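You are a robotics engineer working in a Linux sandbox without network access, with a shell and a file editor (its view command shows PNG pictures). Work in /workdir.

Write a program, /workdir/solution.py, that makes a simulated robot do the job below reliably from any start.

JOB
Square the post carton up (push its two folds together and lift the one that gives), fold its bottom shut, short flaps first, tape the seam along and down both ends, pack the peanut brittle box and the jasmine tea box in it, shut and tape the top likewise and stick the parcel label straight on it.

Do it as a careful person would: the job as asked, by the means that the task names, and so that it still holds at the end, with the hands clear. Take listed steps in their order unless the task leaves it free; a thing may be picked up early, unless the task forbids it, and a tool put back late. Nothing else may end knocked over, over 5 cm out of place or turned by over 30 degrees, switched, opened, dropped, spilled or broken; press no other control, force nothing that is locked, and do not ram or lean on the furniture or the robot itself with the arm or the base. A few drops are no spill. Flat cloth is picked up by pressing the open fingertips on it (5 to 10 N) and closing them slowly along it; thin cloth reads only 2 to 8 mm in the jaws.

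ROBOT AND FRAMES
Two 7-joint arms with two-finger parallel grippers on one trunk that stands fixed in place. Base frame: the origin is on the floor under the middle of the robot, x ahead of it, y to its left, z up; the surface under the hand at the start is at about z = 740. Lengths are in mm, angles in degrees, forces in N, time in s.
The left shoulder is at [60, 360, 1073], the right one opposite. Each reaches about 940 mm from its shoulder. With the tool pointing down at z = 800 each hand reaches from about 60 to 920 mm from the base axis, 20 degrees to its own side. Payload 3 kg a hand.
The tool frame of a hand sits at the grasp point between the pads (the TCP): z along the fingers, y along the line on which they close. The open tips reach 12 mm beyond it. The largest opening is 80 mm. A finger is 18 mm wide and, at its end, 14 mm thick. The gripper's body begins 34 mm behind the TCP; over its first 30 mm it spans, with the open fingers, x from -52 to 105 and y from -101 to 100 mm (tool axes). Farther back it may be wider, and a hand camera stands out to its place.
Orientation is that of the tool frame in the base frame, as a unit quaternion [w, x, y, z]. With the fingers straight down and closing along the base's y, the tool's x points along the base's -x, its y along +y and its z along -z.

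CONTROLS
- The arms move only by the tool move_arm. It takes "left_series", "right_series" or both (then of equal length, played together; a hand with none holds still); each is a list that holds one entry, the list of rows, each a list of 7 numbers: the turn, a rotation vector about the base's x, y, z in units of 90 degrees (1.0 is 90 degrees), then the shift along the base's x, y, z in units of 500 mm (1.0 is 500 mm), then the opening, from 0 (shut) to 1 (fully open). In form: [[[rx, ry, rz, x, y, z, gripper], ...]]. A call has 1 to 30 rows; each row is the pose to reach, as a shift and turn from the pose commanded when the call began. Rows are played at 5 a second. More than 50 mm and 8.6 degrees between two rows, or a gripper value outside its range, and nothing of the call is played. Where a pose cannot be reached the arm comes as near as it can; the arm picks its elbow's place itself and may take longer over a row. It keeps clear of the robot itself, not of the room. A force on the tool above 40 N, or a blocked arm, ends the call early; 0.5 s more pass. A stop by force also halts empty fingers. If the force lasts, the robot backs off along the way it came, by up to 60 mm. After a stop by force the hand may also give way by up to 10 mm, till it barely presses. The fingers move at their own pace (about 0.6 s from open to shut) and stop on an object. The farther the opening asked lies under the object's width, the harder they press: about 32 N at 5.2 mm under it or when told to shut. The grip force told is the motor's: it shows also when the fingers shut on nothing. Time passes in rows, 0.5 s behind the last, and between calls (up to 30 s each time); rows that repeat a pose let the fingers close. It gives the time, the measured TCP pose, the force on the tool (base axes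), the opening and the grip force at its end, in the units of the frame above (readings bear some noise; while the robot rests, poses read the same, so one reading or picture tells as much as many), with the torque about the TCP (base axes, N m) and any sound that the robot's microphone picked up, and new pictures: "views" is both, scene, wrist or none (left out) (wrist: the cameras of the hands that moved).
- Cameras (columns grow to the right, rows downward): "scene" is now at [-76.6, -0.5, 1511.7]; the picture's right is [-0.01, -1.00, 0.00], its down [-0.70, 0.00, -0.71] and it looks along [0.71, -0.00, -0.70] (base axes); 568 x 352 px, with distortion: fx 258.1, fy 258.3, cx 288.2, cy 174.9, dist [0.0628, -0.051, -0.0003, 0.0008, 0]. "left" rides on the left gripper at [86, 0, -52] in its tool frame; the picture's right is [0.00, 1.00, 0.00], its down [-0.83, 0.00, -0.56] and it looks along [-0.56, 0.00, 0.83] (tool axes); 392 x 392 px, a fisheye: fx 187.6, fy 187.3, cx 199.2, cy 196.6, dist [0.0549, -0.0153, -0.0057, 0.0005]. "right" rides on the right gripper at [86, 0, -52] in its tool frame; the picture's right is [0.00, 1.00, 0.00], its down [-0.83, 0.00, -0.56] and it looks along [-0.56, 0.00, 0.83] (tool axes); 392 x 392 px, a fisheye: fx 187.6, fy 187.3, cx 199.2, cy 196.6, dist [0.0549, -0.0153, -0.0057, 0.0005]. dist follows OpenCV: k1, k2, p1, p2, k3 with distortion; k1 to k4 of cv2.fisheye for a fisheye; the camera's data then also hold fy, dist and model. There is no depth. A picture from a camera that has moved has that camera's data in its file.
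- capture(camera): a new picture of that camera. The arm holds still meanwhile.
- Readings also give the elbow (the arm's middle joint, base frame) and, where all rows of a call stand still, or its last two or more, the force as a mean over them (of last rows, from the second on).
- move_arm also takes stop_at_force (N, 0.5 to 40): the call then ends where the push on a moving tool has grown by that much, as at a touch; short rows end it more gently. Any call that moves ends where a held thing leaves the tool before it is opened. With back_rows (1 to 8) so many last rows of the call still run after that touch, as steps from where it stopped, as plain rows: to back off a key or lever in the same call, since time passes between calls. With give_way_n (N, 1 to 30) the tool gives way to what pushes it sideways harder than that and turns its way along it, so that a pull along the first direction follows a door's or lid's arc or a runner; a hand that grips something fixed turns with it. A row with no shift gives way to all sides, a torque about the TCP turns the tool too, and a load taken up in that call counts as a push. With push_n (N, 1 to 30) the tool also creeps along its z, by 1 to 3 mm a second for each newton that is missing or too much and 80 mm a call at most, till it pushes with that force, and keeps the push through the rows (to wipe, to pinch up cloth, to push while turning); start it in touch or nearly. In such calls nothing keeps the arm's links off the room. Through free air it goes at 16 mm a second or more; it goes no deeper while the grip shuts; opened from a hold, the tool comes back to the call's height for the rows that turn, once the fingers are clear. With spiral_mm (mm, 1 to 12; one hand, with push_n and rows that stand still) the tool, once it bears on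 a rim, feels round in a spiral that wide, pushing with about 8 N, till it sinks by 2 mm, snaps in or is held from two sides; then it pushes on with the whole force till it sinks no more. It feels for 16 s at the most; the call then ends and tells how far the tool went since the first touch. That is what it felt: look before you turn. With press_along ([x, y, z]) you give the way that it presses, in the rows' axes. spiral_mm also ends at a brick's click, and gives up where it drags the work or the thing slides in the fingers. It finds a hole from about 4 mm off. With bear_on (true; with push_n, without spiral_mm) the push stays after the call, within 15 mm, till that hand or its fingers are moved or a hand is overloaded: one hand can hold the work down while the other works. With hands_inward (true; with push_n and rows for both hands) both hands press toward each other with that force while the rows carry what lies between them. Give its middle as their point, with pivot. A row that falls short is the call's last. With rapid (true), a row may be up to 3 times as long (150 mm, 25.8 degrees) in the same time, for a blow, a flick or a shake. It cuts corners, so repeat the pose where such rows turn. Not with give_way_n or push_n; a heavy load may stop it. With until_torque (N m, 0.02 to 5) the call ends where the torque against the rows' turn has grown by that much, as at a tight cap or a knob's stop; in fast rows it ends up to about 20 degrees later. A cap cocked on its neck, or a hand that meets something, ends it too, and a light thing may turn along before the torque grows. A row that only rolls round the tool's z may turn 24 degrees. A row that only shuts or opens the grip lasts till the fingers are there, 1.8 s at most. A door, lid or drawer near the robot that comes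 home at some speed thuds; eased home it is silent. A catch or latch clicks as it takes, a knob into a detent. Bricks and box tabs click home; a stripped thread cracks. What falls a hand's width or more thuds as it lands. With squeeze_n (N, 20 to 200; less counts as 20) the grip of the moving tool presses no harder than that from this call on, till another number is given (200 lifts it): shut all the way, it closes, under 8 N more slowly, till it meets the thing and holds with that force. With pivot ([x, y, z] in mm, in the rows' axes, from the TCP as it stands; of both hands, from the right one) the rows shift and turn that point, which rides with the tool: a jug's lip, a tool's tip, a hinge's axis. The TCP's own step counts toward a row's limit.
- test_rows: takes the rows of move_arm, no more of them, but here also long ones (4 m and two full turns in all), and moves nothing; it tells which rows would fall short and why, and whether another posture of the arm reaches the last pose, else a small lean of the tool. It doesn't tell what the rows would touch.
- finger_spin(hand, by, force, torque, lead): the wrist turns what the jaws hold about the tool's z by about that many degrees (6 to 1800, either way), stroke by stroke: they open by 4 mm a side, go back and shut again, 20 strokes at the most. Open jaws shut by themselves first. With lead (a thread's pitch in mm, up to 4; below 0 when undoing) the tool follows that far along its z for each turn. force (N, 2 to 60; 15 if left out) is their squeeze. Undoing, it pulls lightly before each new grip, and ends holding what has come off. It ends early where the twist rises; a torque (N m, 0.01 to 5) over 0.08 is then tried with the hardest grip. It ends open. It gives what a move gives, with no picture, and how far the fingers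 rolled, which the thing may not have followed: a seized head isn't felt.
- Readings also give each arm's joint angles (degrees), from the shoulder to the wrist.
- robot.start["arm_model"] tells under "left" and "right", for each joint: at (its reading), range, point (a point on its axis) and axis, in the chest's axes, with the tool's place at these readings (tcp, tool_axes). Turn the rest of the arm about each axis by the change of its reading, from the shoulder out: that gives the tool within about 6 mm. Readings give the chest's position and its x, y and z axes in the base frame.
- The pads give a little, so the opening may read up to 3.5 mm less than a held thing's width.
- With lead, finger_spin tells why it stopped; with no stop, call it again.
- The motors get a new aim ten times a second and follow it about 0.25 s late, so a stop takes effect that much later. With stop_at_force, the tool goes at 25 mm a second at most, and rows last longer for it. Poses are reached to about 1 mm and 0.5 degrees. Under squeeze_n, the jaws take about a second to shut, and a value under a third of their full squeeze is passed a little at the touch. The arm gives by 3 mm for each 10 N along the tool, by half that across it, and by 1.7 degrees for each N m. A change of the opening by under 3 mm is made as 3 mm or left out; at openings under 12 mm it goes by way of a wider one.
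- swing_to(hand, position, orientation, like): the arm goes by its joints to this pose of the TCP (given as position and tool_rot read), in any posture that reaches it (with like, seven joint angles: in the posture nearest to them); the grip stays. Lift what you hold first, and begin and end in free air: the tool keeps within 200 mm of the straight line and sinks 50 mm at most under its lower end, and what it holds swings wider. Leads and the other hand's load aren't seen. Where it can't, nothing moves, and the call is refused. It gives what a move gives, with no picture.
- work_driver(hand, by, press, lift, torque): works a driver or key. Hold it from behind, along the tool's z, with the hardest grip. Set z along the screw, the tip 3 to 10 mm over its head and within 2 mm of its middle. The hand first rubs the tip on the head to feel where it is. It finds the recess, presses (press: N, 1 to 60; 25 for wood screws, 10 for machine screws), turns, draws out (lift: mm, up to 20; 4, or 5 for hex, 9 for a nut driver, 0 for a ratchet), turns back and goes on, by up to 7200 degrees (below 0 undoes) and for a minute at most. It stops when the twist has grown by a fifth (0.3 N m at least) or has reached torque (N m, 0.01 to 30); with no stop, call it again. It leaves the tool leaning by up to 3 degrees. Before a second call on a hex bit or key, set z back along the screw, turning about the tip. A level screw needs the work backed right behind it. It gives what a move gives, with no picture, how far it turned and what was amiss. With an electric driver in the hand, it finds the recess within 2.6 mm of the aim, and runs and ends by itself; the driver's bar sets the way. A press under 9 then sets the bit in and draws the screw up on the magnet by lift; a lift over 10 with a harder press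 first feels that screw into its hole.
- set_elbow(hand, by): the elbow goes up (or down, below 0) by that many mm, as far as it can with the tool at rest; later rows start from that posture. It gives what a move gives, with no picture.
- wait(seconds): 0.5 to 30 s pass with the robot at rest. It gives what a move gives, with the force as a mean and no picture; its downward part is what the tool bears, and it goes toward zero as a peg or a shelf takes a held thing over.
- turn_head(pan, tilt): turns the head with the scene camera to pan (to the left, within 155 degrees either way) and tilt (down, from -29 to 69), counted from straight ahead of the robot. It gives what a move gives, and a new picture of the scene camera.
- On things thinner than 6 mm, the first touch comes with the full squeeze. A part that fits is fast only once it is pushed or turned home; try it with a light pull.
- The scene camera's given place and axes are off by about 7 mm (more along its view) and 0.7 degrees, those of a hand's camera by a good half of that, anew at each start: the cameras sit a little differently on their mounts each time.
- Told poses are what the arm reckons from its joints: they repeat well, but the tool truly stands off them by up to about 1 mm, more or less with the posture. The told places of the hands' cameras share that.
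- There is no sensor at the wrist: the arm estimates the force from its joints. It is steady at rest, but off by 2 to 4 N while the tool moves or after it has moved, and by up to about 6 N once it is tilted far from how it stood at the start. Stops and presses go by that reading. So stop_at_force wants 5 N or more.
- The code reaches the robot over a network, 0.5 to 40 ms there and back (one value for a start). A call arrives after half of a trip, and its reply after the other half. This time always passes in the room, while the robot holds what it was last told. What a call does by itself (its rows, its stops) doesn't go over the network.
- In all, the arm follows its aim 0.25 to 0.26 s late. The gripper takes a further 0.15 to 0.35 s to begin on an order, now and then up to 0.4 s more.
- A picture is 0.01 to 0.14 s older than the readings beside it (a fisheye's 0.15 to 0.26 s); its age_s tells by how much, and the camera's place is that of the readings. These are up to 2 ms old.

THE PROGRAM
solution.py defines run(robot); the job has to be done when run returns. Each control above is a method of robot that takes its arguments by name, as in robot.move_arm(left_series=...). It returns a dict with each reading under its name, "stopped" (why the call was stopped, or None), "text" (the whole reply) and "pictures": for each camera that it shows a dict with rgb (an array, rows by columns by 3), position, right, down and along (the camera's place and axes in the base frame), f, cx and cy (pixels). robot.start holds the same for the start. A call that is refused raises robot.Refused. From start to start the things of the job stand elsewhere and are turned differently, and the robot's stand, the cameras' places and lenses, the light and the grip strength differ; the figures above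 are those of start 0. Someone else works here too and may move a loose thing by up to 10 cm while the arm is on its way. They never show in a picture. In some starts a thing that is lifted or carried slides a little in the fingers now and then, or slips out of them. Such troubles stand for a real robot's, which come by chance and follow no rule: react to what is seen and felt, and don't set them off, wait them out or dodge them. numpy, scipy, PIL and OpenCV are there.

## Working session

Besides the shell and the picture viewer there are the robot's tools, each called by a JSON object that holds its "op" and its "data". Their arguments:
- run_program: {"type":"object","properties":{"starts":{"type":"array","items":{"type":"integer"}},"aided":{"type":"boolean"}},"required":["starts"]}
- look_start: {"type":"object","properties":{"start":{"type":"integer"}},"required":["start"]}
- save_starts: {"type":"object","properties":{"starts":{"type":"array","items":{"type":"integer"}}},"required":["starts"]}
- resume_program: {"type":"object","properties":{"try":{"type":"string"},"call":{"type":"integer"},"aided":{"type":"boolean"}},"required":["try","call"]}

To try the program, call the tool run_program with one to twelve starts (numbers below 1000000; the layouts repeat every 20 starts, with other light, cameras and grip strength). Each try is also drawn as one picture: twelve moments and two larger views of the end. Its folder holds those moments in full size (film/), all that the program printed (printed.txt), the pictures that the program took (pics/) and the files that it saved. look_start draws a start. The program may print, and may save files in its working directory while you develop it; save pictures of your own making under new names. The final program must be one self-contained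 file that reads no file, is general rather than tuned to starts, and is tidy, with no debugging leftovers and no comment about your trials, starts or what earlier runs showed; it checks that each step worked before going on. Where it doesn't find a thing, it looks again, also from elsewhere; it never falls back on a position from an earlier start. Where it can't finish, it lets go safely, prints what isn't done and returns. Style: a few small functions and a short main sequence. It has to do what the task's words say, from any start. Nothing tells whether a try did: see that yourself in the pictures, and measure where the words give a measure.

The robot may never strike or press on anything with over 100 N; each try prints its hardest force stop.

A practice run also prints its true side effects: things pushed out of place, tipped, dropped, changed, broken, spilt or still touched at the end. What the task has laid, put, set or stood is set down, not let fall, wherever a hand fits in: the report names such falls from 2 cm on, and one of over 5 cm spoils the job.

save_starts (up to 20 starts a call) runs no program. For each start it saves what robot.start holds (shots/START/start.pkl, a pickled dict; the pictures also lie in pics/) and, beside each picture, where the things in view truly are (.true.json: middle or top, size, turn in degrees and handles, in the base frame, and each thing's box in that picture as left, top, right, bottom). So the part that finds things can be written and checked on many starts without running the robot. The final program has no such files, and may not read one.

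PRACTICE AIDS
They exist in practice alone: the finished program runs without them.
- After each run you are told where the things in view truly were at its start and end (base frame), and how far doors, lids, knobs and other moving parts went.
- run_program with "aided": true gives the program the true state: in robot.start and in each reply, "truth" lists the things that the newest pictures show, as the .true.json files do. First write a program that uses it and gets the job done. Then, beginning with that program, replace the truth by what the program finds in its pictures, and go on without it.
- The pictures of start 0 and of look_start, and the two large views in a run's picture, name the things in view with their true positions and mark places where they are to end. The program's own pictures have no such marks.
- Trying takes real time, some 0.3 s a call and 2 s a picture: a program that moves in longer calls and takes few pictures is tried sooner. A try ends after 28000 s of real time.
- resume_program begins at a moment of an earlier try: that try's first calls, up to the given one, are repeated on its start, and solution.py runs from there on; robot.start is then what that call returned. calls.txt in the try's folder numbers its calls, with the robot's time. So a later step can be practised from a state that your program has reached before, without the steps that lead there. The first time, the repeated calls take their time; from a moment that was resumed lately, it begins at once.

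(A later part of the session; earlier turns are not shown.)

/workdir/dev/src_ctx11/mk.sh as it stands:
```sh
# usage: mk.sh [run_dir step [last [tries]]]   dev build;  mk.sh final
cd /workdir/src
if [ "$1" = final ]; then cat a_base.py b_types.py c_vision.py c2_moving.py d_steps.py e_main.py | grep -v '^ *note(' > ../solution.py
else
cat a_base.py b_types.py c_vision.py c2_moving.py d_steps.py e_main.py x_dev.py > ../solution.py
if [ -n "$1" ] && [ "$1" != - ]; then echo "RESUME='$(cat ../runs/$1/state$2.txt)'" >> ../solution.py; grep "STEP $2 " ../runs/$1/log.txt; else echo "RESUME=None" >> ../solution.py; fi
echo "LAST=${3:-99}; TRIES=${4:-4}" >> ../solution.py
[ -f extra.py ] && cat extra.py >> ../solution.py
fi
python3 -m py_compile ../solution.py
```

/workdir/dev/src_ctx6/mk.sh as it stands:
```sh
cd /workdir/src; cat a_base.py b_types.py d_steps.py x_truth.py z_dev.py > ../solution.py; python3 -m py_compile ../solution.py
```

```bash
cd /workdir/runs; awk '$1>=261 && $1<=284' 121_start160/joints.txt | cut -d' ' -f1,11- | sed 's/R \[[^]]*\]/R/' | cut -c1-150; echo;  awk '$1>=329 && $1<=346' 121_start160/joints.txt | cut -d' ' -f1,11- | sed 's/R \[[^]]*\]/R/' | cut -c1-150 | tail -9; grep "limit" 121_start162/joints.txt | cut -d' ' -f1,11- | sed 's/R \[[^]]*\]/R/' | cut -c1-150; grep -h "STEP\|Back" 121_start162/log.txt | cut -c1-60 | sed -n 6,22p | tr '\n' ';'
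```

```text
261 [522, -242, 932] F[0, 1, 20] w40.3 R [731, -229, 1040] F[-3, 0, -4] w22.0  
263 [522, -243, 937] F[-1, 0, 22] w40.3 R [662, -236, 1103] F[3, 1, -4] w22.3  
264 [522, -242, 932] F[0, 1, 20] w40.3 R [608, -238, 1098] F[-5, 0, 4] w22.3  
265 [450, -107, 1011] F[-1, 0, 0] w40.3 R [609, -238, 1098] F[-5, 0, 5] w22.3  
266 [450, -106, 1012] F[-1, 1, 0] w79.9 R [609, -238, 1098] F[-5, 0, 5] w22.3  
267 [588, -88, 1004] F[-1, 0, 0] w79.9 R [609, -238, 1098] F[-5, 0, 6] w22.3  
268 [596, -178, 943] F[-2, 0, 1] w79.9 R [609, -238, 1098] F[-5, 0, 6] w22.3  
269 [596, -178, 933] F[-2, -1, 10] w79.9 R [609, -238, 1098] F[-4, 0, 5] w22.3  
270 [597, -178, 933] F[-2, 0, 21] w79.9 R [609, -238, 1098] F[-4, 0, 4] w22.3  
271 [597, -178, 933] F[-2, 0, 21] w79.9 R [466, -251, 1077] F[-3, 0, 4] w22.3  
272 [597, -178, 933] F[-2, -1, 21] w79.9 R [373, -259, 1066] F[-4, 0, 1] w22.3  
273 [597, -178, 933] F[-2, 0, 22] w79.9 R [311, -264, 1013] F[-9, 0, 3] w22.0  
274 [597, -178, 933] F[-2, -1, 21] w79.9 R [296, -265, 949] F[-14, -1, 2] w22.7  
275 [597, -178, 933] F[-2, -1, 21] w79.9 R [296, -265, 949] F[-14, -1, 2] w22.7  
276 [597, -178, 932] F[-3, -1, 21] w79.9 R [311, -264, 933] F[-17, -3, 10] w27.4  
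277 [605, -171, 932] F[0, 0, 6] w79.9 R [334, -262, 972] F[-3, 1, -4] w22.3 stopped in row 10 (right hand): the force on the tool passed 
278 [606, -171, 931] F[-2, 0, 22] w79.9 R [334, -262, 972] F[-4, 1, -4] w22.0  
279 [606, -172, 931] F[-2, 0, 23] w79.9 R [393, -257, 1020] F[-6, 1, -7] w22.0  
280 [606, -172, 931] F[-2, 0, 23] w79.9 R [360, -260, 1019] F[-3, 0, -4] w22.0  
281 [606, -172, 931] F[-2, 0, 22] w79.9 R [682, -538, 845] F[0, 0, -4] w22.0  
282 [606, -172, 931] F[-2, 0, 22] w79.9 R [685, -546, 784] F[0, 0, -5] w22.0  
284 [606, -172, 931] F[-2, 0, 22] w79.9 R [685, -546, 784] F[0, 0, -4] w22.0  

338 [626, -175, 932] F[-2, 0, 21] w79.9 R [416, -289, 1066] F[-4, 1, 4] w22.0  
339 [626, -175, 932] F[-2, 0, 22] w79.9 R [357, -303, 1013] F[-6, 0, -1] w22.0  
340 [629, -172, 932] F[3, 2, 20] w79.9 R [341, -306, 949] F[-19, -3, 6] w22.7  
341 [629, -172, 932] F[2, 3, 22] w79.9 R [341, -306, 949] F[-19, -3, 6] w22.7  
342 [629, -172, 932] F[1, 2, 22] w79.9 R [359, -303, 933] F[-4, -2, 9] w28.1  
343 [629, -172, 932] F[1, 4, 22] w79.9 R [437, -284, 1026] F[-7, 0, 21] w32.4  
344 [628, -172, 932] F[0, 3, 22] w79.9 R [406, -292, 1024] F[-1, 0, 15] w32.8  
345 [629, -173, 932] F[2, 1, 21] w79.9 R [686, -538, 846] F[-2, 0, 0] w22.0  
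346 [629, -173, 932] F[3, 0, 20] w79.9 R [685, -546, 786] F[-3, -1, -1] w22.0  
#99 STEP 5 shut and tape the bottom;#178 Backing off: the gun has slid in the fingers;#249 Backing off: stopped in row 25 (right hand): the held t;#337 STEP 6 roll the carton onto its end;#356 STEP 7 stand it upright;#372 STEP 8 spread its flaps;#386 STEP 9 pack the peanut brittle box;#416 STEP 10 pack the jasmine tea box;#433 Backing off: stopped in row 4 (left hand): the held thi;#466 STEP 11 raise the flaps;#481 STEP 12 turn the carton for taping;#498 STEP 13 shut and tape the top;#616 STEP 14 put the gun back;#620 STEP 15 take the label;#635 STEP 16 stick it on;#656 STEP 17 press it down;#695 STEP 18 clear the hands;
```

```bash
cd /workdir; ls; ls src dev runs | head -150; wc -l src/*.py; cat src/mk.sh
```

```text
__pycache__
dev
pics
runs
shots
solution.py
src
start0
dev:
all.sh
c1.py
c2.py
c3.py
c4.py
c4b.py
c5.py
c6.py
c7.py
c8.py
cam.py
crop.py
dry.py
dry2.py
ev.py
extra_far.py
farx.sh
final_099.py
final_100.py
fl.py
g1.py
g2.py
k1.py
k10.py
k2.py
k3.py
k4.py
k5.py
k6.py
k7.py
k8.py
k9.py
kin.py
last.py
lay.py
lib0.py
lib1.py
mont.py
off.py
p1.py
reg.py
reg2.py
rep.sh
sg.py
sq.py
src_ctx11
src_ctx6
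sub.py
sv.py
sw.py
t1.py
t2.py
t3.py
t4.py
t5.py
t6.py
tails.py
tp.py
v.py
ver.py
world.py
z1.py
z2.py
z3.py

runs:
002_start4
003_start4
004_start4
005_start19
006_start19
007_start19
008_start19
009_start19
010_start19
011_start19
012_start19
013_start19
014_start19
015_start19
016_start19
017_start19
018_start19
019_start19
020_start19
021_start19
022_start19
023_start19
024_start19
025_start19
026_start19
027_start19
028_start19
029_start19
030_start19
031_start19
032_start19
033_start19
034_start19
035_start19
036_start19
037_start19
038_start19
039_start19
040_start19
041_start19
042_start39
043_start39
044_start39
045_start39
046_start39
047_start39
048_start39
049_start39
050_start39
051_start39
052_start39
053_start39
054_start39
055_start39
056_start39
057_start39
058_start39
059_start39
060_start39
061_start39
062_start39
063_start39
064_start39
065_start39
066_start39
067_start39
068_start39
069_start1
070_start0
070_start10
070_start11
070_start13
070_start14
070_start15
070_start17
070_start3
070_start6
070_start9
071_start22
072_start22
073_start20
073_start21
073_start26
  258 src/a_base.py
   35 src/b_types.py
  304 src/c2_moving.py
  239 src/c_vision.py
  651 src/d_steps.py
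   49 src/e_main.py
   58 src/x_dev.py
   61 src/x_truth.py
   36 src/z_dev.py
   20 src/z_whole.py
 1711 total
# usage: mk.sh [run_dir step [last [tries]]]   dev build;  mk.sh final
cd /workdir/src
body() { cat a_base.py; for f in b_types.py c_vision.py c2_moving.py d_steps.py e_main.py; do echo; echo; cat $f; done; }
squeeze() { python3 -c "import sys,re; sys.stdout.write(re.sub(r'\n{4,}', '\n\n\n', sys.stdin.read()))"; }
if [ "$1" = final ]; then body | grep -v '^ *note(' | squeeze > ../solution.py
else
body > ../solution.py; cat x_dev.py >> ../solution.py
if [ -n "$1" ] && [ "$1" != - ]; then echo "RESUME='$(cat ../runs/$1/state$2.txt)'" >> ../solution.py; grep "STEP $2 " ../runs/$1/log.txt; else echo "RESUME=None" >> ../solution.py; fi
echo "LAST=${3:-99}; TRIES=${4:-4}" >> ../solution.py
[ -f extra.py ] && cat extra.py >> ../solution.py
fi
python3 -m py_compile ../solution.py
```

```bash
cd /workdir/src; cat a_base.py; cat d_steps.py
```

```text
"""Squares up a post carton, shuts and tapes its bottom, packs it, shuts and tapes its top, and labels it.

Lengths are in mm and angles in degrees. A pose is (position, rotation matrix, opening in mm) of a hand.
"""
import re
from collections import namedtuple
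from functools import partial
from itertools import product

import cv2
import numpy as np
from numpy.linalg import norm
from scipy.ndimage import map_coordinates
from scipy.optimize import least_squares
from scipy.spatial.transform import Rotation

HANDS = ("left", "right")
X, Y, Z = np.eye(3)
TABLE = 740.0
BOARD = 3.5                         # thickness of the card
LENGTH, WIDTH, DEPTH = 220.0, 150.0, 101.0
FLAP = 75.0
END, SIDE = 111.5, 76.75            # from the carton's middle to the hinges of its short and long flaps
SHORT_DROP = 4.0                    # the short flaps hinge that much nearer to the middle of the walls
FLAPS = ("left", "right", "near", "far")
BOTTOM_UP = TABLE + FLAP + DEPTH + 1    # heights of the upper hinges
UPRIGHT = TABLE + BOARD / 2 + DEPTH
TIP = 12.0                          # the fingertips reach that far beyond the TCP


class Failed(Exception):
    """A step did not work."""


# ---------------------------------------------------------------- geometry

def vec(*values):
    return np.array(values, float)


def unit(v):
    return np.asarray(v, float) / norm(v)


def sin(angle):
    return np.sin(np.radians(angle))


def cos(angle):
    return np.cos(np.radians(angle))


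def turn(axis, angle):
    return Rotation.from_rotvec(unit(axis) * np.radians(angle)).as_matrix()


def heading(yaw):
    """The level directions along and to the left of a yaw."""
    return vec(cos(yaw), sin(yaw), 0), vec(-sin(yaw), cos(yaw), 0)


def bearing(v):
    return np.degrees(np.arctan2(v[1], v[0]))


def tool(z, y):
    """The tool's rotation with the fingers along z, closing along y."""
    z = unit(z)
    y = unit(y - z * np.dot(y, z))
    return np.column_stack([np.cross(y, z), y, z])


def put(spot, rotation, point, opening=None):
    """The pose that puts a spot of the hand (tool frame) at a point."""
    return point - rotation @ vec(*spot), rotation, opening


def shifted(pose, shift):
    return (pose[0] + shift, *pose[1:])


def opened(pose, opening):
    return pose[0], pose[1], opening


# ---------------------------------------------------------------- the arms

DOWN = tool(-Z, Y)
CLEAR = 1090.0                      # at this height a hand is clear of everything on the table
LENS = 86, 0, -52
SHOULDER = {"left": vec(60, 360, 1073), "right": vec(60, -360, 1073)}
PARKED = {"left": (vec(380, 330, 1120), DOWN, None), "right": (vec(380, -560, 1120), DOWN, None)}
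POSTURE = {                         # joint angles that keep each task away from the joints' ends
    "left parked": [0, -43, 0, 150, 0, 73, 0], "right parked": [-30, -32, 0, 142, 0, 69, -30],
    "pinch": [80, 45, -10, 105, -115, 70, 68], "fold": [19, 42, 16, 96, 108, 61, -144],
    "hold seam": [89, 44, -39, 85, -21, 37, 78], "hold side": [43, 44, 0, 81, 59, 35, -91],
    "above": [-15, 0, 15, 118, 22, 66, 78], "pinch side": [75, 25, -10, 121, -106, 74, -30],
    "left clamp": [16, 25, 16, 119, 113, 66, -150], "right clamp": [-8, 22, -21, 124, 70, 111, -151],
    "left spread": [52, 33, -11, 89, 42, 43, -73], "right spread": [35, 4, -38, 127, 40, 57, -117],
    "stick label": [48, 36, 3, 100, -61, 32, 11], "pinch label": [45, 25, -5, 115, -100, 45, 45],
    "pack": [65, 15, -35, 112, 45, 50, 100], "rim": [50, 33, -5, 75, -10, 60, 55],
}


def as_row(pose, origin):
    """A pose in the units of move_arm."""
    turned = Rotation.from_matrix(pose[1] @ origin[1].T).as_rotvec()
    return np.r_[turned / (np.pi / 2), (pose[0] - origin[0]) / 500, pose[2] / 80].tolist()


class Arms:
    """Plays waypoints on the robot and keeps track of what was commanded."""

    def __init__(self, robot):
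        self.robot, self.state = robot, robot.start
        self.pose = {hand: (*self.measured(hand), min(80.0, self.width(hand))) for hand in HANDS}
        self.taken = {}             # for a hand that holds something, the pose and posture in which it took it
        self.unplayed = {}          # the rest of a move that was stopped

    def measured(self, hand):
        w, x, y, z = self.state[hand + "_tool_rot"]
        return vec(*self.state[hand + "_position"]), Rotation.from_quat([x, y, z, w]).as_matrix()

    def width(self, hand):
        return self.state[hand + "_grip_width"]

    def rows(self, waypoints, step, swivel):
        """Even rows through the waypoints; the hands pass theirs together."""
        now = {hand: self.pose[hand] for hand in waypoints}
        rows = {hand: [] for hand in waypoints}
        for k in range(max(map(len, waypoints.values()))):
            legs = {}
            for hand, poses in waypoints.items():
                p, r, opening = poses[min(k, len(poses) - 1)]
                legs[hand] = p - now[hand][0], Rotation.from_matrix(r @ now[hand][1].T).as_rotvec(), opening
            count = max(max(norm(d) / step, np.degrees(norm(v)) / swivel) for d, v, _ in legs.values())
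            for hand, (d, v, opening) in legs.items():
                p, r, before = now[hand]
                opening = before if opening is None else opening
                for t in np.linspace(0, 1, max(1, int(np.ceil(count))) + 1)[1:]:
                    now[hand] = p + d * t, Rotation.from_rotvec(v * t).as_matrix() @ r, opening
                    rows[hand].append(now[hand])
        return rows

    def move(self, step=40.0, swivel=7.5, hold=0, left=None, right=None, **options):
        """Moves through a pose or a list of poses for each hand. Returns why it ended early, or None."""
        waypoints = {hand: poses if isinstance(poses, list) else [poses]
                     for hand, poses in zip(HANDS, (left, right)) if poses is not None}
        rows = {hand: r + r[-1:] * hold for hand, r in self.rows(waypoints, step, swivel).items()}
        for first in range(0, len(next(iter(rows.values()))), 30):
            series = {}
            for hand in rows:
                part = rows[hand][first:first + 30]
                series[hand + "_series"] = [[as_row(pose, self.pose[hand]) for pose in part]]
                self.pose[hand] = part[-1]
            self.state = self.robot.move_arm(views="none", **series, **options)
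            reason = self.state["stopped"] or self.shortfall()
            if reason or "push_n" in options:
                for hand in HANDS if reason else rows:
                    self.pose[hand] = (*self.measured(hand), self.pose[hand][2])
            if reason:
                row = re.search(r"in row (\d+)", reason)
                self.unplayed = {hand: rows[hand][first + (int(row[1]) - 1 if row else 0):] for hand in rows}
                return reason
        return None

    def shortfall(self):
        misses = re.findall(r"short by ([\d.]+) mm and ([\d.]+) degrees", self.state["text"])
        return "a pose is out of reach" if any(float(mm) > 6 or float(angle) > 4 for mm, angle in misses) else None

    def go(self, **arguments):
        """A move that has to reach its end."""
        reason = self.move(**arguments)
        if reason:
            raise Failed(reason)

    def go_through(self, bearing_down=0, **arguments):
        """A move that goes on after a jolt. A jolt also ends the left hand's bearing down, so that is renewed."""
        for _ in range(3):
            reason = self.move(**arguments)
            if not reason:
                return
            if "limit" not in reason:
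                break
            arguments.update(self.unplayed)
            if bearing_down:
                self.bear_down("left", bearing_down)
        raise Failed(reason)

    def rise(self, hand, height, **arguments):
        """Straight up to that height, unless the hand is higher."""
        if self.pose[hand][0][2] < height - 1:
            self.go(**{hand: shifted(self.pose[hand], Z * (height - self.pose[hand][0][2]))}, **arguments)

    def touch(self, hand, pose, force=6):
        """Creeps toward the pose until the hand touches. Returns how far short of the pose that was."""
        reason = self.move(step=3, stop_at_force=force, **{hand: pose})
        if not reason or "force" not in reason:
            raise Failed(reason or "the %s hand touched nothing" % hand)
        return norm(self.pose[hand][0] - pose[0])

    def bear_down(self, hand, force):
        self.go(hold=8, push_n=force, press_along=[0, 0, -1], bear_on=True, **{hand: self.pose[hand]})

    def grip(self, hand, opening, squeeze=200):
        self.taken.pop(hand, None)
        self.move(hold=3, squeeze_n=squeeze, **{hand: opened(self.pose[hand], opening)})

    def holds(self, hand, force=2):
        return self.width(hand) > 1.5 and self.state[hand + "_gripper_force"] > force

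    def take(self, hand, name, thinnest, thickest, openings=(0,)):
        """Grips a thing; one that could be crushed, by steps and no further than it takes to hold it."""
        grasp = self.pose[hand]
        for opening in openings:
            self.grip(hand, opening, 20 if opening else 200)
            if self.holds(hand, 5.5):
                break
        if not (self.holds(hand) and thinnest < self.width(hand) < thickest):
            self.grip(hand, grasp[2])
            raise Failed("the %s is not between the fingers" % name)
        self.taken[hand] = grasp, list(self.state[hand + "_joint angles"])

    def swing(self, hand, pose, like):
        """Goes to the pose by the joints, in the posture nearest to the angles given. Where there is no way, the hand
        goes by its parking place, and where there is none to that, it first edges toward it."""
        if pose[2] is not None and pose[2] != self.pose[hand][2]:
            self.grip(hand, pose[2])
        for _ in range(5):
            if self.swung(hand, pose, like):
                return
            if not self.swung(hand, PARKED[hand], POSTURE[hand + " parked"]):
                self.edge_home(hand)
        raise Failed("the %s hand finds no way" % hand)

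    def edge_home(self, hand):
        """Goes part of the way to the parking place, and bends the wrist forward if it is bent back."""
        self.rise(hand, CLEAR)
        position, rotation, opening = self.pose[hand]
        *_, bend, roll = self.state[hand + "_joint angles"]
        rotation = rotation @ turn(heading(roll if hand == "left" else -roll)[1], max(0, 15 - bend))
        self.move(**{hand: (position + (PARKED[hand][0] + Z * 50 - position) / 3, rotation, opening)})

    def swung(self, hand, pose, like):
        x, y, z, w = map(float, Rotation.from_matrix(pose[1]).as_quat())
        try:
            self.state = self.robot.swing_to(hand=hand, position=pose[0].tolist(), orientation=[w, x, y, z], like=like)
        except self.robot.Refused:
            return False
        self.pose[hand] = (*self.measured(hand), self.pose[hand][2])
        if self.state["stopped"]:
            raise Failed(self.state["stopped"])
        return True

    def picture(self, camera):
        return self.robot.capture(camera=camera)["pictures"][camera]


# ---------------------------------------------------------------- squaring up

def slide(arms, start, goal):
    """Drags the flat carton under two fingertips. A place is (middle, yaw)."""
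    def hands(place, height):
        ahead, left = heading(place[1])
        return {hand: (place[0] + spot + Z * (TABLE + height), tool(-Z, ahead), 0)
                for hand, spot in zip(HANDS, (left * 165 - ahead * nearer, -left * 130))}

    nearer = np.clip(stretch("left", (start[0] + heading(start[1])[1] * 165 + Z * TABLE, DOWN)) - 755, 0, 90)
    arms.go(**hands(start, 130))
    arms.go(step=20, **hands(start, 32))
    arms.go(step=4, hold=2, **hands(start, 19))
    arms.go(step=8, swivel=2, hold=2, **hands(goal, 19))
    arms.go(step=20, **hands(goal, 120))


def raise_walls(arms, middle, yaw):
    """Pushes the folds together, lifts the right one and bends the walls past square so that they stay up."""
    ahead, left = heading(yaw)
    upright = tool(-Z, ahead)
    by_left = middle + left * 200 + Z * (TABLE + 14), upright, 0
    by_right = middle - left * 201 + Z * (TABLE + 15), upright, 0
    arms.go(left=shifted(by_left, Z * 90), right=shifted(by_right, Z * 90))
    arms.go(left=shifted(by_left, Z * 10), right=shifted(by_right, Z * 10), step=20)
    arms.go(left=by_left, right=by_right, step=4, hold=1)
    arms.touch("right", shifted(by_right, left * 40), 7)
    arms.go(left=shifted(by_left, -left * 12), right=shifted(arms.pose["right"], left * 12 + Z * 12), step=3, hold=2)

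    def heel(angle):        # the left fold moves right as the walls rise, which makes room for the left hand
        return middle + left * (191 - min(80, WIDTH * (1 - cos(angle)))) + Z * (TABLE + BOARD)

    def crest(angle):       # the right fold
        return heel(angle) - left * (LENGTH + WIDTH * cos(angle) + BOARD * sin(angle)) + Z * WIDTH * sin(angle)

    def stop(angle, press=0):           # beside the left fold
        lean = np.interp(angle, [42, 72], [0, 28])
        inward, up = lean / 3 * cos(angle) - BOARD * sin(angle) + press, lean / 3 * sin(angle) - 0.5
        return put((-9, 0, TIP), turn(ahead, -lean) @ upright, heel(angle) - left * inward + Z * up)

    def anchor(angle, press=0):         # on the foot of the left wall
        wall, outward = Z * sin(angle) - left * cos(angle), Z * cos(angle) + left * sin(angle)
        point = heel(angle) + wall * 12 + outward * (BOARD - press)
        return put((-9, 0, TIP), turn(ahead, -np.interp(angle, [40, 70], [0, 30])) @ upright, point)

    def lifter(angle, press=0):
        return put((9, 0, TIP), upright, crest(angle) + left * press - Z * 3)

    def fork(angle, press=0, away=0):   # the open fingers stand astride the right fold
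        away += max(0, 14 * (np.tan(np.radians(max(0, angle - 90))) - np.tan(np.radians(12))))
        point = crest(angle) + left * (70 / cos(12) - away) + Z * (BOARD - press)
        return put((0, 35, TIP), tool(left * sin(12) - Z * cos(12), left), point, 70)

    def squeeze(angle):
        return np.interp(angle, [8, 20, 40], [12, 3, 2])

    def weight(angle):
        return np.interp(angle, [16, 30, 60, 72, 100, 115], [0, -2, -2, 4, 4, 0])

    angles = [6, 8, 10, 13, 16, 20, 25, 30, 35, 40, 45, 50, 55, 58]
    arms.go(left=[stop(a, squeeze(a)) for a in angles], right=[lifter(a, squeeze(a)) for a in angles], step=7, hold=1)
    angles = np.linspace(52, 16, 8)
    arms.go(left=[stop(a) for a in angles], right=[lifter(a) for a in angles])
    off, on = lifter(16, -8), fork(16, 0, 10)
    arms.go(right=[off, shifted(off, Z * 90), shifted(on, Z * 90), shifted(on, Z * 30)])
    arms.go(right=[on, fork(16)], step=6)
    arms.go(left=[shifted(stop(16), left * 2 + Z * 12), anchor(17, -3), anchor(17, 1)], step=6, hold=1)
    angles = np.r_[np.linspace(20, 55, 9), np.linspace(59, 73, 5)]
< truncated lines 327-600 >
...ide(lift):
        return put((9, 0, TIP), from_side(box.along, 1, 45), box.at(10, 60, 1.75 + lift), 80)

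    held = arms.pose["left"]
    arms.go(left=[shifted(held, Z * 20 - box.along * 20), shifted(held, Z * 90 - box.along * 60 + box.across * 140)],
            step=20)
    arms.swing("left", shifted(beside(70), box.across * 90), POSTURE["hold side"])
    arms.go(left=beside(10), step=20)
    arms.go(left=beside(-5), step=2, hold=1)
    arms.bear_down("left", HOLDING)


def tape(arms, eyes, box):
    """Up the far wall, along the seam, down the near wall, and cut. The gun gives sideways, so the roller's path
    lies inside the carton's outline, except round the near corner, where it would jam. The gun points straight at the
    near wall, or the push would twist it in the jaws."""
    def roll(path, step, hold=1):
        arms.go_through(HOLDING, right=[gun_at(*point) for point in path], step=step, swivel=2, hold=hold)

    gun_at = partial(gun_pose, box, bring_gun(arms, eyes, box))
    roll([(134, -54, -100), (119, -54, -100), (113, -45, -103), (107, -28, -110), (103, -6, -110), (102, 6, -110),
          (97, 10.5, -110), (70, 9, -118)], step=4)
    hold_side(arms, box)
    roll([(0, 6, -130), (-95, 5, -137), (-108, 8, -139)], step=5)
    roll([(-113 - 14 * sin(a), 12 * cos(a) + 1, -140 - a / 3) for a in np.linspace(15, 90, 6)]
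         + [(-128, -9, -178), (-119, -9, -178)], step=3, hold=2)
    roll([(-114, -56, -168)], step=3)
    roll([(-118, -57, -138), (-120, -57, -127)], step=40)
    roll([(-153, -58, -127)], step=4, hold=0)
    place = gun_place(eyes, True)
    arms.go(right=[shifted(gun_at(-150, -45, -115), -box.across * 140), *tilting(box, place, 15)[::-1]],
            step=30, swivel=6)
    note("gun")
    lay_gun_down(arms, eyes, place)
    arms.go(left=shifted(arms.pose["left"], Z * 60 + box.across * 40), step=20)
    park(arms, "left")


def seal(arms, eyes, goal):
    move_gun(arms, eyes, at_work=True)
    tape(arms, eyes, shut(arms, eyes, goal))
    if not eyes.taped():
        raise Failed("the tape has not taken")


# ---------------------------------------------------------------- turning over

def both(poses):
    """Turns a list of poses of both hands into a list for each hand."""
    return {hand: [pose[hand] for pose in poses] for hand in HANDS}


def roll_onto_end(arms, eyes, goal):
    """Clamps the long walls between the hands and rolls the carton onto its far end."""
    def hands(point, yaw, roll=0, gap=-7.0):
        along, across = heading(yaw)
        return {hand: put((0, 0, TIP), turn(across, roll) @ from_side(along, side, 0),
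                          point + across * side * (WIDTH / 2 + BOARD + gap), 44) for hand, side in zip(HANDS, (1, -1))}

    def rolled(roll):
        level = (start + (end - start) * roll / 90) * vec(1, 1, 0)
        point = level + Z * (TABLE + 183.5 * sin(roll) + 152 * cos(roll) + 18)
        return hands(point, box.yaw + (goal[1] - box.yaw) * roll / 90, roll)

    box, along = eyes.standing(), heading(goal[1])[0]
    start, end = box.at(-70, 0, -25), goal[0] + along * 57 + Z * (TABLE + 183.5)
    for hand, pose in hands(start + Z * 150, box.yaw, gap=50).items():
        arms.swing(hand, pose, POSTURE[hand + " clamp"])
    arms.go(step=25, **hands(start, box.yaw, gap=14))
    arms.go(step=3, hold=1, **hands(start, box.yaw))
    arms.go(step=12, swivel=4, **both([rolled(a) for a in range(0, 91, 10)]))
    arms.go(step=3, hold=1, **hands(end, goal[1], 90))
    arms.go(step=4, **hands(end, goal[1], 90, 14))
    arms.go(**both([hands(end + Z * 20, goal[1], 90, 40), hands(end + Z * 170, goal[1], 90, 70)]))
    park(arms, *HANDS)
    eyes.ended = vec(*(goal[0] + along * 31)[:2], goal[1])
    eyes.on_end()


def tip_upright(arms, eyes, goal):
    """Takes the carton from its end by the left flap and stands it on its bottom."""
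    def tipped(angle, clear):
        level = (point + (rim - point) * angle / 90) * vec(1, 1, 0)
        rotation = turn(Z, (goal[1] - yaw) * angle / 90) @ turn(across, angle) @ hold
        return level + Z * (TABLE + 168 * sin(angle) + 113.5 * cos(angle) + clear), rotation, 0

    middle, yaw, flap = eyes.on_end()
    along, across = heading(yaw)
    hold = tool(along, -across)
    point = middle - along * (DEPTH / 2 + FLAP - 10) + across * (SIDE - 65 * sin(flap)) + Z * (TABLE + 113.5)
    rim = goal[0] + heading(goal[1])[1] * SIDE
    park(arms, "right")
    pinch_flap(arms, (point, hold, 40), Z * 120 - along * 50, POSTURE["pinch side"])
    arms.go(left=[tipped(a, 30) for a in range(0, 91, 15)], step=25, swivel=6)
    set_carton_down(arms, tipped(90, 0))
    eyes.standing(Carton(*goal, UPRIGHT))


# ---------------------------------------------------------------- packing

def on_long_flaps(box, angles, radius, face, pitch, lift=0, away=0):
    """Both hands on the inner (face 1) or outer (-1) faces of the long flaps, which are folded in by these angles."""
    poses = {}
    for hand, side, angle in zip(HANDS, (1, -1), angles):
        overhang = 17 * np.tan(np.radians(max(0, 90 - pitch + angle))) if face > 0 else 0
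        gap = face * (BOARD / 2 + overhang + away)
        y, z = SIDE - radius * sin(angle) - gap * cos(angle), radius * cos(angle) - gap * sin(angle)
        poses[hand] = put((9 * face, 0, TIP), from_side(box.along, side, pitch), box.at(0, side * y, z + lift), 80)
    return poses


def spread_flaps(arms, eyes):
    """Bends the long flaps outward, so that a hand fits into the carton."""
    box = eyes.standing()
    start = vec(*box.flaps[:2])
    for hand, pose in on_long_flaps(box, (-30, -30), 58, 1, 62, lift=150).items():
        arms.swing(hand, pose, POSTURE[hand + " spread"])
    arms.go(step=20, **both([on_long_flaps(box, start, 58, 1, 62, lift, 8) for lift in (60, 0)]))
    arms.go(step=6, hold=4, **both([on_long_flaps(box, angles, 58, 1, 62) for angles in np.linspace(start, -64, 12)]))
    arms.go(step=10, **both([on_long_flaps(box, (a, a), 58, 1, 62) for a in (-55, -45, -35, -25)]))
    arms.go(**on_long_flaps(box, (-25, -25), 58, 1, 62, 120))
    park(arms, "left")
    if max(eyes.standing(box.folded(left=-30, right=-30)).flaps[:2]) > -18:
        raise Failed("the flaps do not stay spread")


def raise_flaps(arms, eyes):
    """Pushes the spread flaps back upright."""
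    box = eyes.standing()
    start = vec(*box.flaps[:2])
    for hand, pose in on_long_flaps(box, start, 62, -1, 35, 130, 40).items():
        arms.swing(hand, pose, POSTURE[hand + " clamp"])
    arms.go(step=20, **on_long_flaps(box, start, 62, -1, 35, 0, 20))
    arms.go(step=6, hold=4, **both([on_long_flaps(box, angles, 62, -1, 35) for angles in np.linspace(start, 3.5, 8)]))
    arms.go(**both([on_long_flaps(box, (0, 0), 62, -1, 35, 0, 40), on_long_flaps(box, (0, 0), 62, -1, 35, 160, 80)]))
    park(arms, *HANDS)
    if min(eyes.standing(box.folded(left=-9, right=-9)).flaps[:2]) < -20:
        raise Failed("the flaps do not stay up")


PACKING_YAW = -4                    # turned so, the carton suits the left wrist
INSET, ASIDE, LEAN = 1, -3, 20      # a grasp with which the hand and its camera just fit into the carton


def grasps(goods, depths=(INSET,), tilts=(0,), asides=(ASIDE,), leans=(LEAN,)):
    """Grasps across a box, each from both sides; the one that is easier to reach comes first."""
    for depth, tilt, aside, lean in product(depths, tilts, asides, leans):
        pair = [(goods.middle + lengthwise * aside + Z * (TABLE + goods.size[2] - depth),
                 turn(lengthwise, tilt) @ leaning(closing, lean), goods.size[1] + 20)
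                for lengthwise, closing in (heading(goods.yaw), heading(goods.yaw + 180))]
        yield from sorted(pair, key=partial(stretch, "left"))


def ease(others, grasp):
    """The room and the reach that a grasp leaves, as far as they matter."""
    return min(room(grasp, others), 755 - stretch("left", grasp), 20)


def handiest(goods, others):
    return max(grasps(goods), key=partial(ease, others))


def carton_block(middle, yaw):
    return Thing(middle, yaw, (228, 234, 176))


def take_goods(arms, name, grasp):
    width = KINDS[name].size[1]
    arms.swing("left", at_height(grasp, 990), overhand("left", grasp))
    arms.go(left=shifted(grasp, Z * 35), step=25)
    arms.go(left=grasp, step=5, stop_at_force=10)
    arms.take("left", name, width - 8, width + 2, (width - 4, width - 7))
    note("goods", name)


def free_place(eyes, goods, grasp, others):
    """The nearest place where a box will be easy to take, and the grasp as it will be there."""
    options = product(grid(np.arange(380, 760, 15), np.arange(40, 340, 15), 0).reshape(-1, 3), (0, -45, 45, -90, 90))
    for middle, angle in sorted(options, key=lambda option: norm(option[0] - goods.middle) + abs(option[1])):
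        moved = Thing(middle, goods.yaw + angle, goods.size)
        release = middle + turn(Z, angle) @ (grasp[0] - goods.middle), turn(Z, angle) @ grasp[1], grasp[2]
        if (middle[0] > np.polyval(eyes.front, middle[1]) + 65
                and min(other.gap(moved.outline()) for other in others) > 40
                and ease(others, release) > 10 and ease(others, handiest(moved, others)) >= 20):
            return moved, release
    raise Failed("there is no free place for a box")


def make_room(arms, eyes, name, carton, coming=()):
    """Moves a box to where the hand fits round it, now and when the coming blocks stand too. Returns the grasp there.
    A grasp by its top edges alone keeps the hand above its neighbours."""
    others = eyes.obstacles(name) + [carton]
    later = [*others, *coming]
    for _ in range(3):
        goods = eyes.thing(name)
        if ease(later, handiest(goods, later)) > 10:
            return handiest(goods, later)
        asides = vec(0, -0.15, 0.15, -0.3, 0.3, -0.42, 0.42) * goods.size[0]
        grasp = max(grasps(goods, (3, -5), (0, -6, 6), asides, (0, 15, 30)), key=lambda g: min(12, ease(others, g)))
        moved, release = free_place(eyes, goods, grasp, later)
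        note("drag", name[:3], moved.middle - goods.middle, moved.yaw - goods.yaw, grasp[0] - goods.middle, grasp[1][2, 1:], ease(others, grasp))
        take_goods(arms, name, grasp)
        arms.go(left=[opened(shifted(pose, Z * 110), None) for pose in (grasp, release)], step=20, swivel=5)
        set_down(arms, "left", release)
        eyes.things[name] = moved
    raise Failed("there is no room for the hand round the " + name)


def clear_space(arms, eyes):
    """Chooses where the bottom and the top will be shut, and frees the boxes while the carton is still flat."""
    if not eyes.places:
        eyes.places.update(bottom=working_place(eyes, 150), top=working_place(eyes, 178))
    note("work", eyes.places)
    flat = Thing(vec(*eyes.flat[:2], 0), eyes.flat[2], (252, 374, 10))
    for name in PEANUT, TEA:
        make_room(arms, eyes, name, flat, [carton_block(*eyes.places["top"])])
    park(arms, "left")


def pack(arms, eyes, name, floor):
    """Sets a box into the carton, that high above the table."""
    box, (_, width, height) = eyes.standing(), KINDS[name].size
    if eyes.on_carton(name, floor) is None:
        park(arms, "right")
        take_goods(arms, name, make_room(arms, eyes, name, carton_block(box.middle, box.yaw)))
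        arms.rise("left", 1010, step=25)
        place = box.middle + box.across * ASIDE + Z * (TABLE + floor + height - INSET), leaning(-box.along, LEAN), None
        beside = shifted(at_height(place, 1010), box.across * 190)
        arms.swing("left", beside, POSTURE["pack"])
        arms.go(left=at_height(place, 975), step=25)
        note("goods", name)
        if all(arms.touch("left", shifted(place, -Z * 12), 6) > 27 for _ in range(3)):      # a jolt stops it only once
            raise Failed("the %s catches on something" % name)
        arms.grip("left", width + 14)
        arms.go(left=[at_height(place, 975), beside], step=20)
        arms.swing("left", PARKED["left"], POSTURE["left parked"])
        if eyes.on_carton(name, floor) is None:
            raise Failed("the %s does not lie in the carton" % name)
    del eyes.things[name]


# ---------------------------------------------------------------- labelling

def take_label(arms, eyes):
    """Pinches the end that overhangs the feeder and peels the label off."""
    label = eyes.thing(LABEL)
    ahead = heading(label.yaw)[0]
    pinch = put((0, 0, TIP), pitched(ahead), label.middle - ahead * 39 + Z * (TABLE + label.size[2] + 8), 44)
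    arms.swing("left", shifted(pinch, Z * 110 - ahead * 50), POSTURE["pinch label"])
    arms.go(left=shifted(pinch, -ahead * 35), step=20)
    arms.go(left=pinch, step=6, hold=1)
    arms.grip("left", 0)
    note("pinched")
    arms.go(left=opened(shifted(pinch, Z * 70 - ahead * 18), 0), step=4)
    arms.rise("left", 1000, step=15)
    note("up")
    bed = label.middle + grid(range(-25, 26, 5), range(-25, 26, 5), TABLE + label.size[2])
    if coloured(colours_at(eyes.picture("left"), bed), "white").mean() > 0.4:
        raise Failed("the label is still on its feeder")
    park(arms, "left")


def lay_label(arms, box):
    """Sets the label's free end on the parcel, lays the rest down after it and draws the finger out from under it."""
    def laid(angle, lift=0):
        return box.at(39 - 84 * cos(angle), 28, 21.25 + 84 * sin(angle) + lift), pitched(box.along), 0

    arms.swing("left", laid(56, 50), POSTURE["stick label"])
    arms.go(left=laid(56), step=8, hold=1)
    note("first")
    arms.go(left=[laid(a) for a in np.linspace(52, 0, 14)], hold=2)
    arms.go(left=opened(shifted(laid(0), (box.along + Z) * 4.5), 12), hold=2)
    arms.go(left=shifted(arms.pose["left"], -box.along * 40), step=2, hold=1)
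    arms.rise("left", 980)
    note("up")


def check_label(eyes):
    place = eyes.on_carton(LABEL, eyes.standing().hinge + BOARD / 2 - TABLE - KINDS[LABEL].size[2])
    note("label", place)
    if place is None or abs(place[2]) > 8:
        raise Failed("the label is not straight on the parcel")


def stick_label(arms, eyes):
    if arms.pose["left"][2] == 0:       # the fingers are still shut on it
        box = eyes.standing()
        park(arms, "right")
        lay_label(arms, box)
        park(arms, "left")
    check_label(eyes)


def press_label(arms, eyes):
    """Presses the label down spot by spot; rubbing would drag the parcel. A dab may end early, by force."""
    def dab(x, opening):
        rotation = tool(box.along * sin(35) - Z * cos(35), box.across)
        return [put((9, 0, TIP), rotation, box.at(x, 28, lift), opening) for lift in (6, -1, -1, -1, 6)]

    box = eyes.standing()
    park(arms, "right")
    arms.swing("left", shifted(dab(0, 6)[0], Z * 100), POSTURE["hold seam"])
    for opening, xs in (6, range(50, -51, -10)), (44, range(-50, 51, 10)):
        arms.go(left=dab(xs[0], opening)[0], step=15, hold=3)
        for x in xs:
            arms.move(left=dab(x, opening), step=12)
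    arms.rise("left", 980)
    note("done")
    park(arms, "left")
    check_label(eyes)
```

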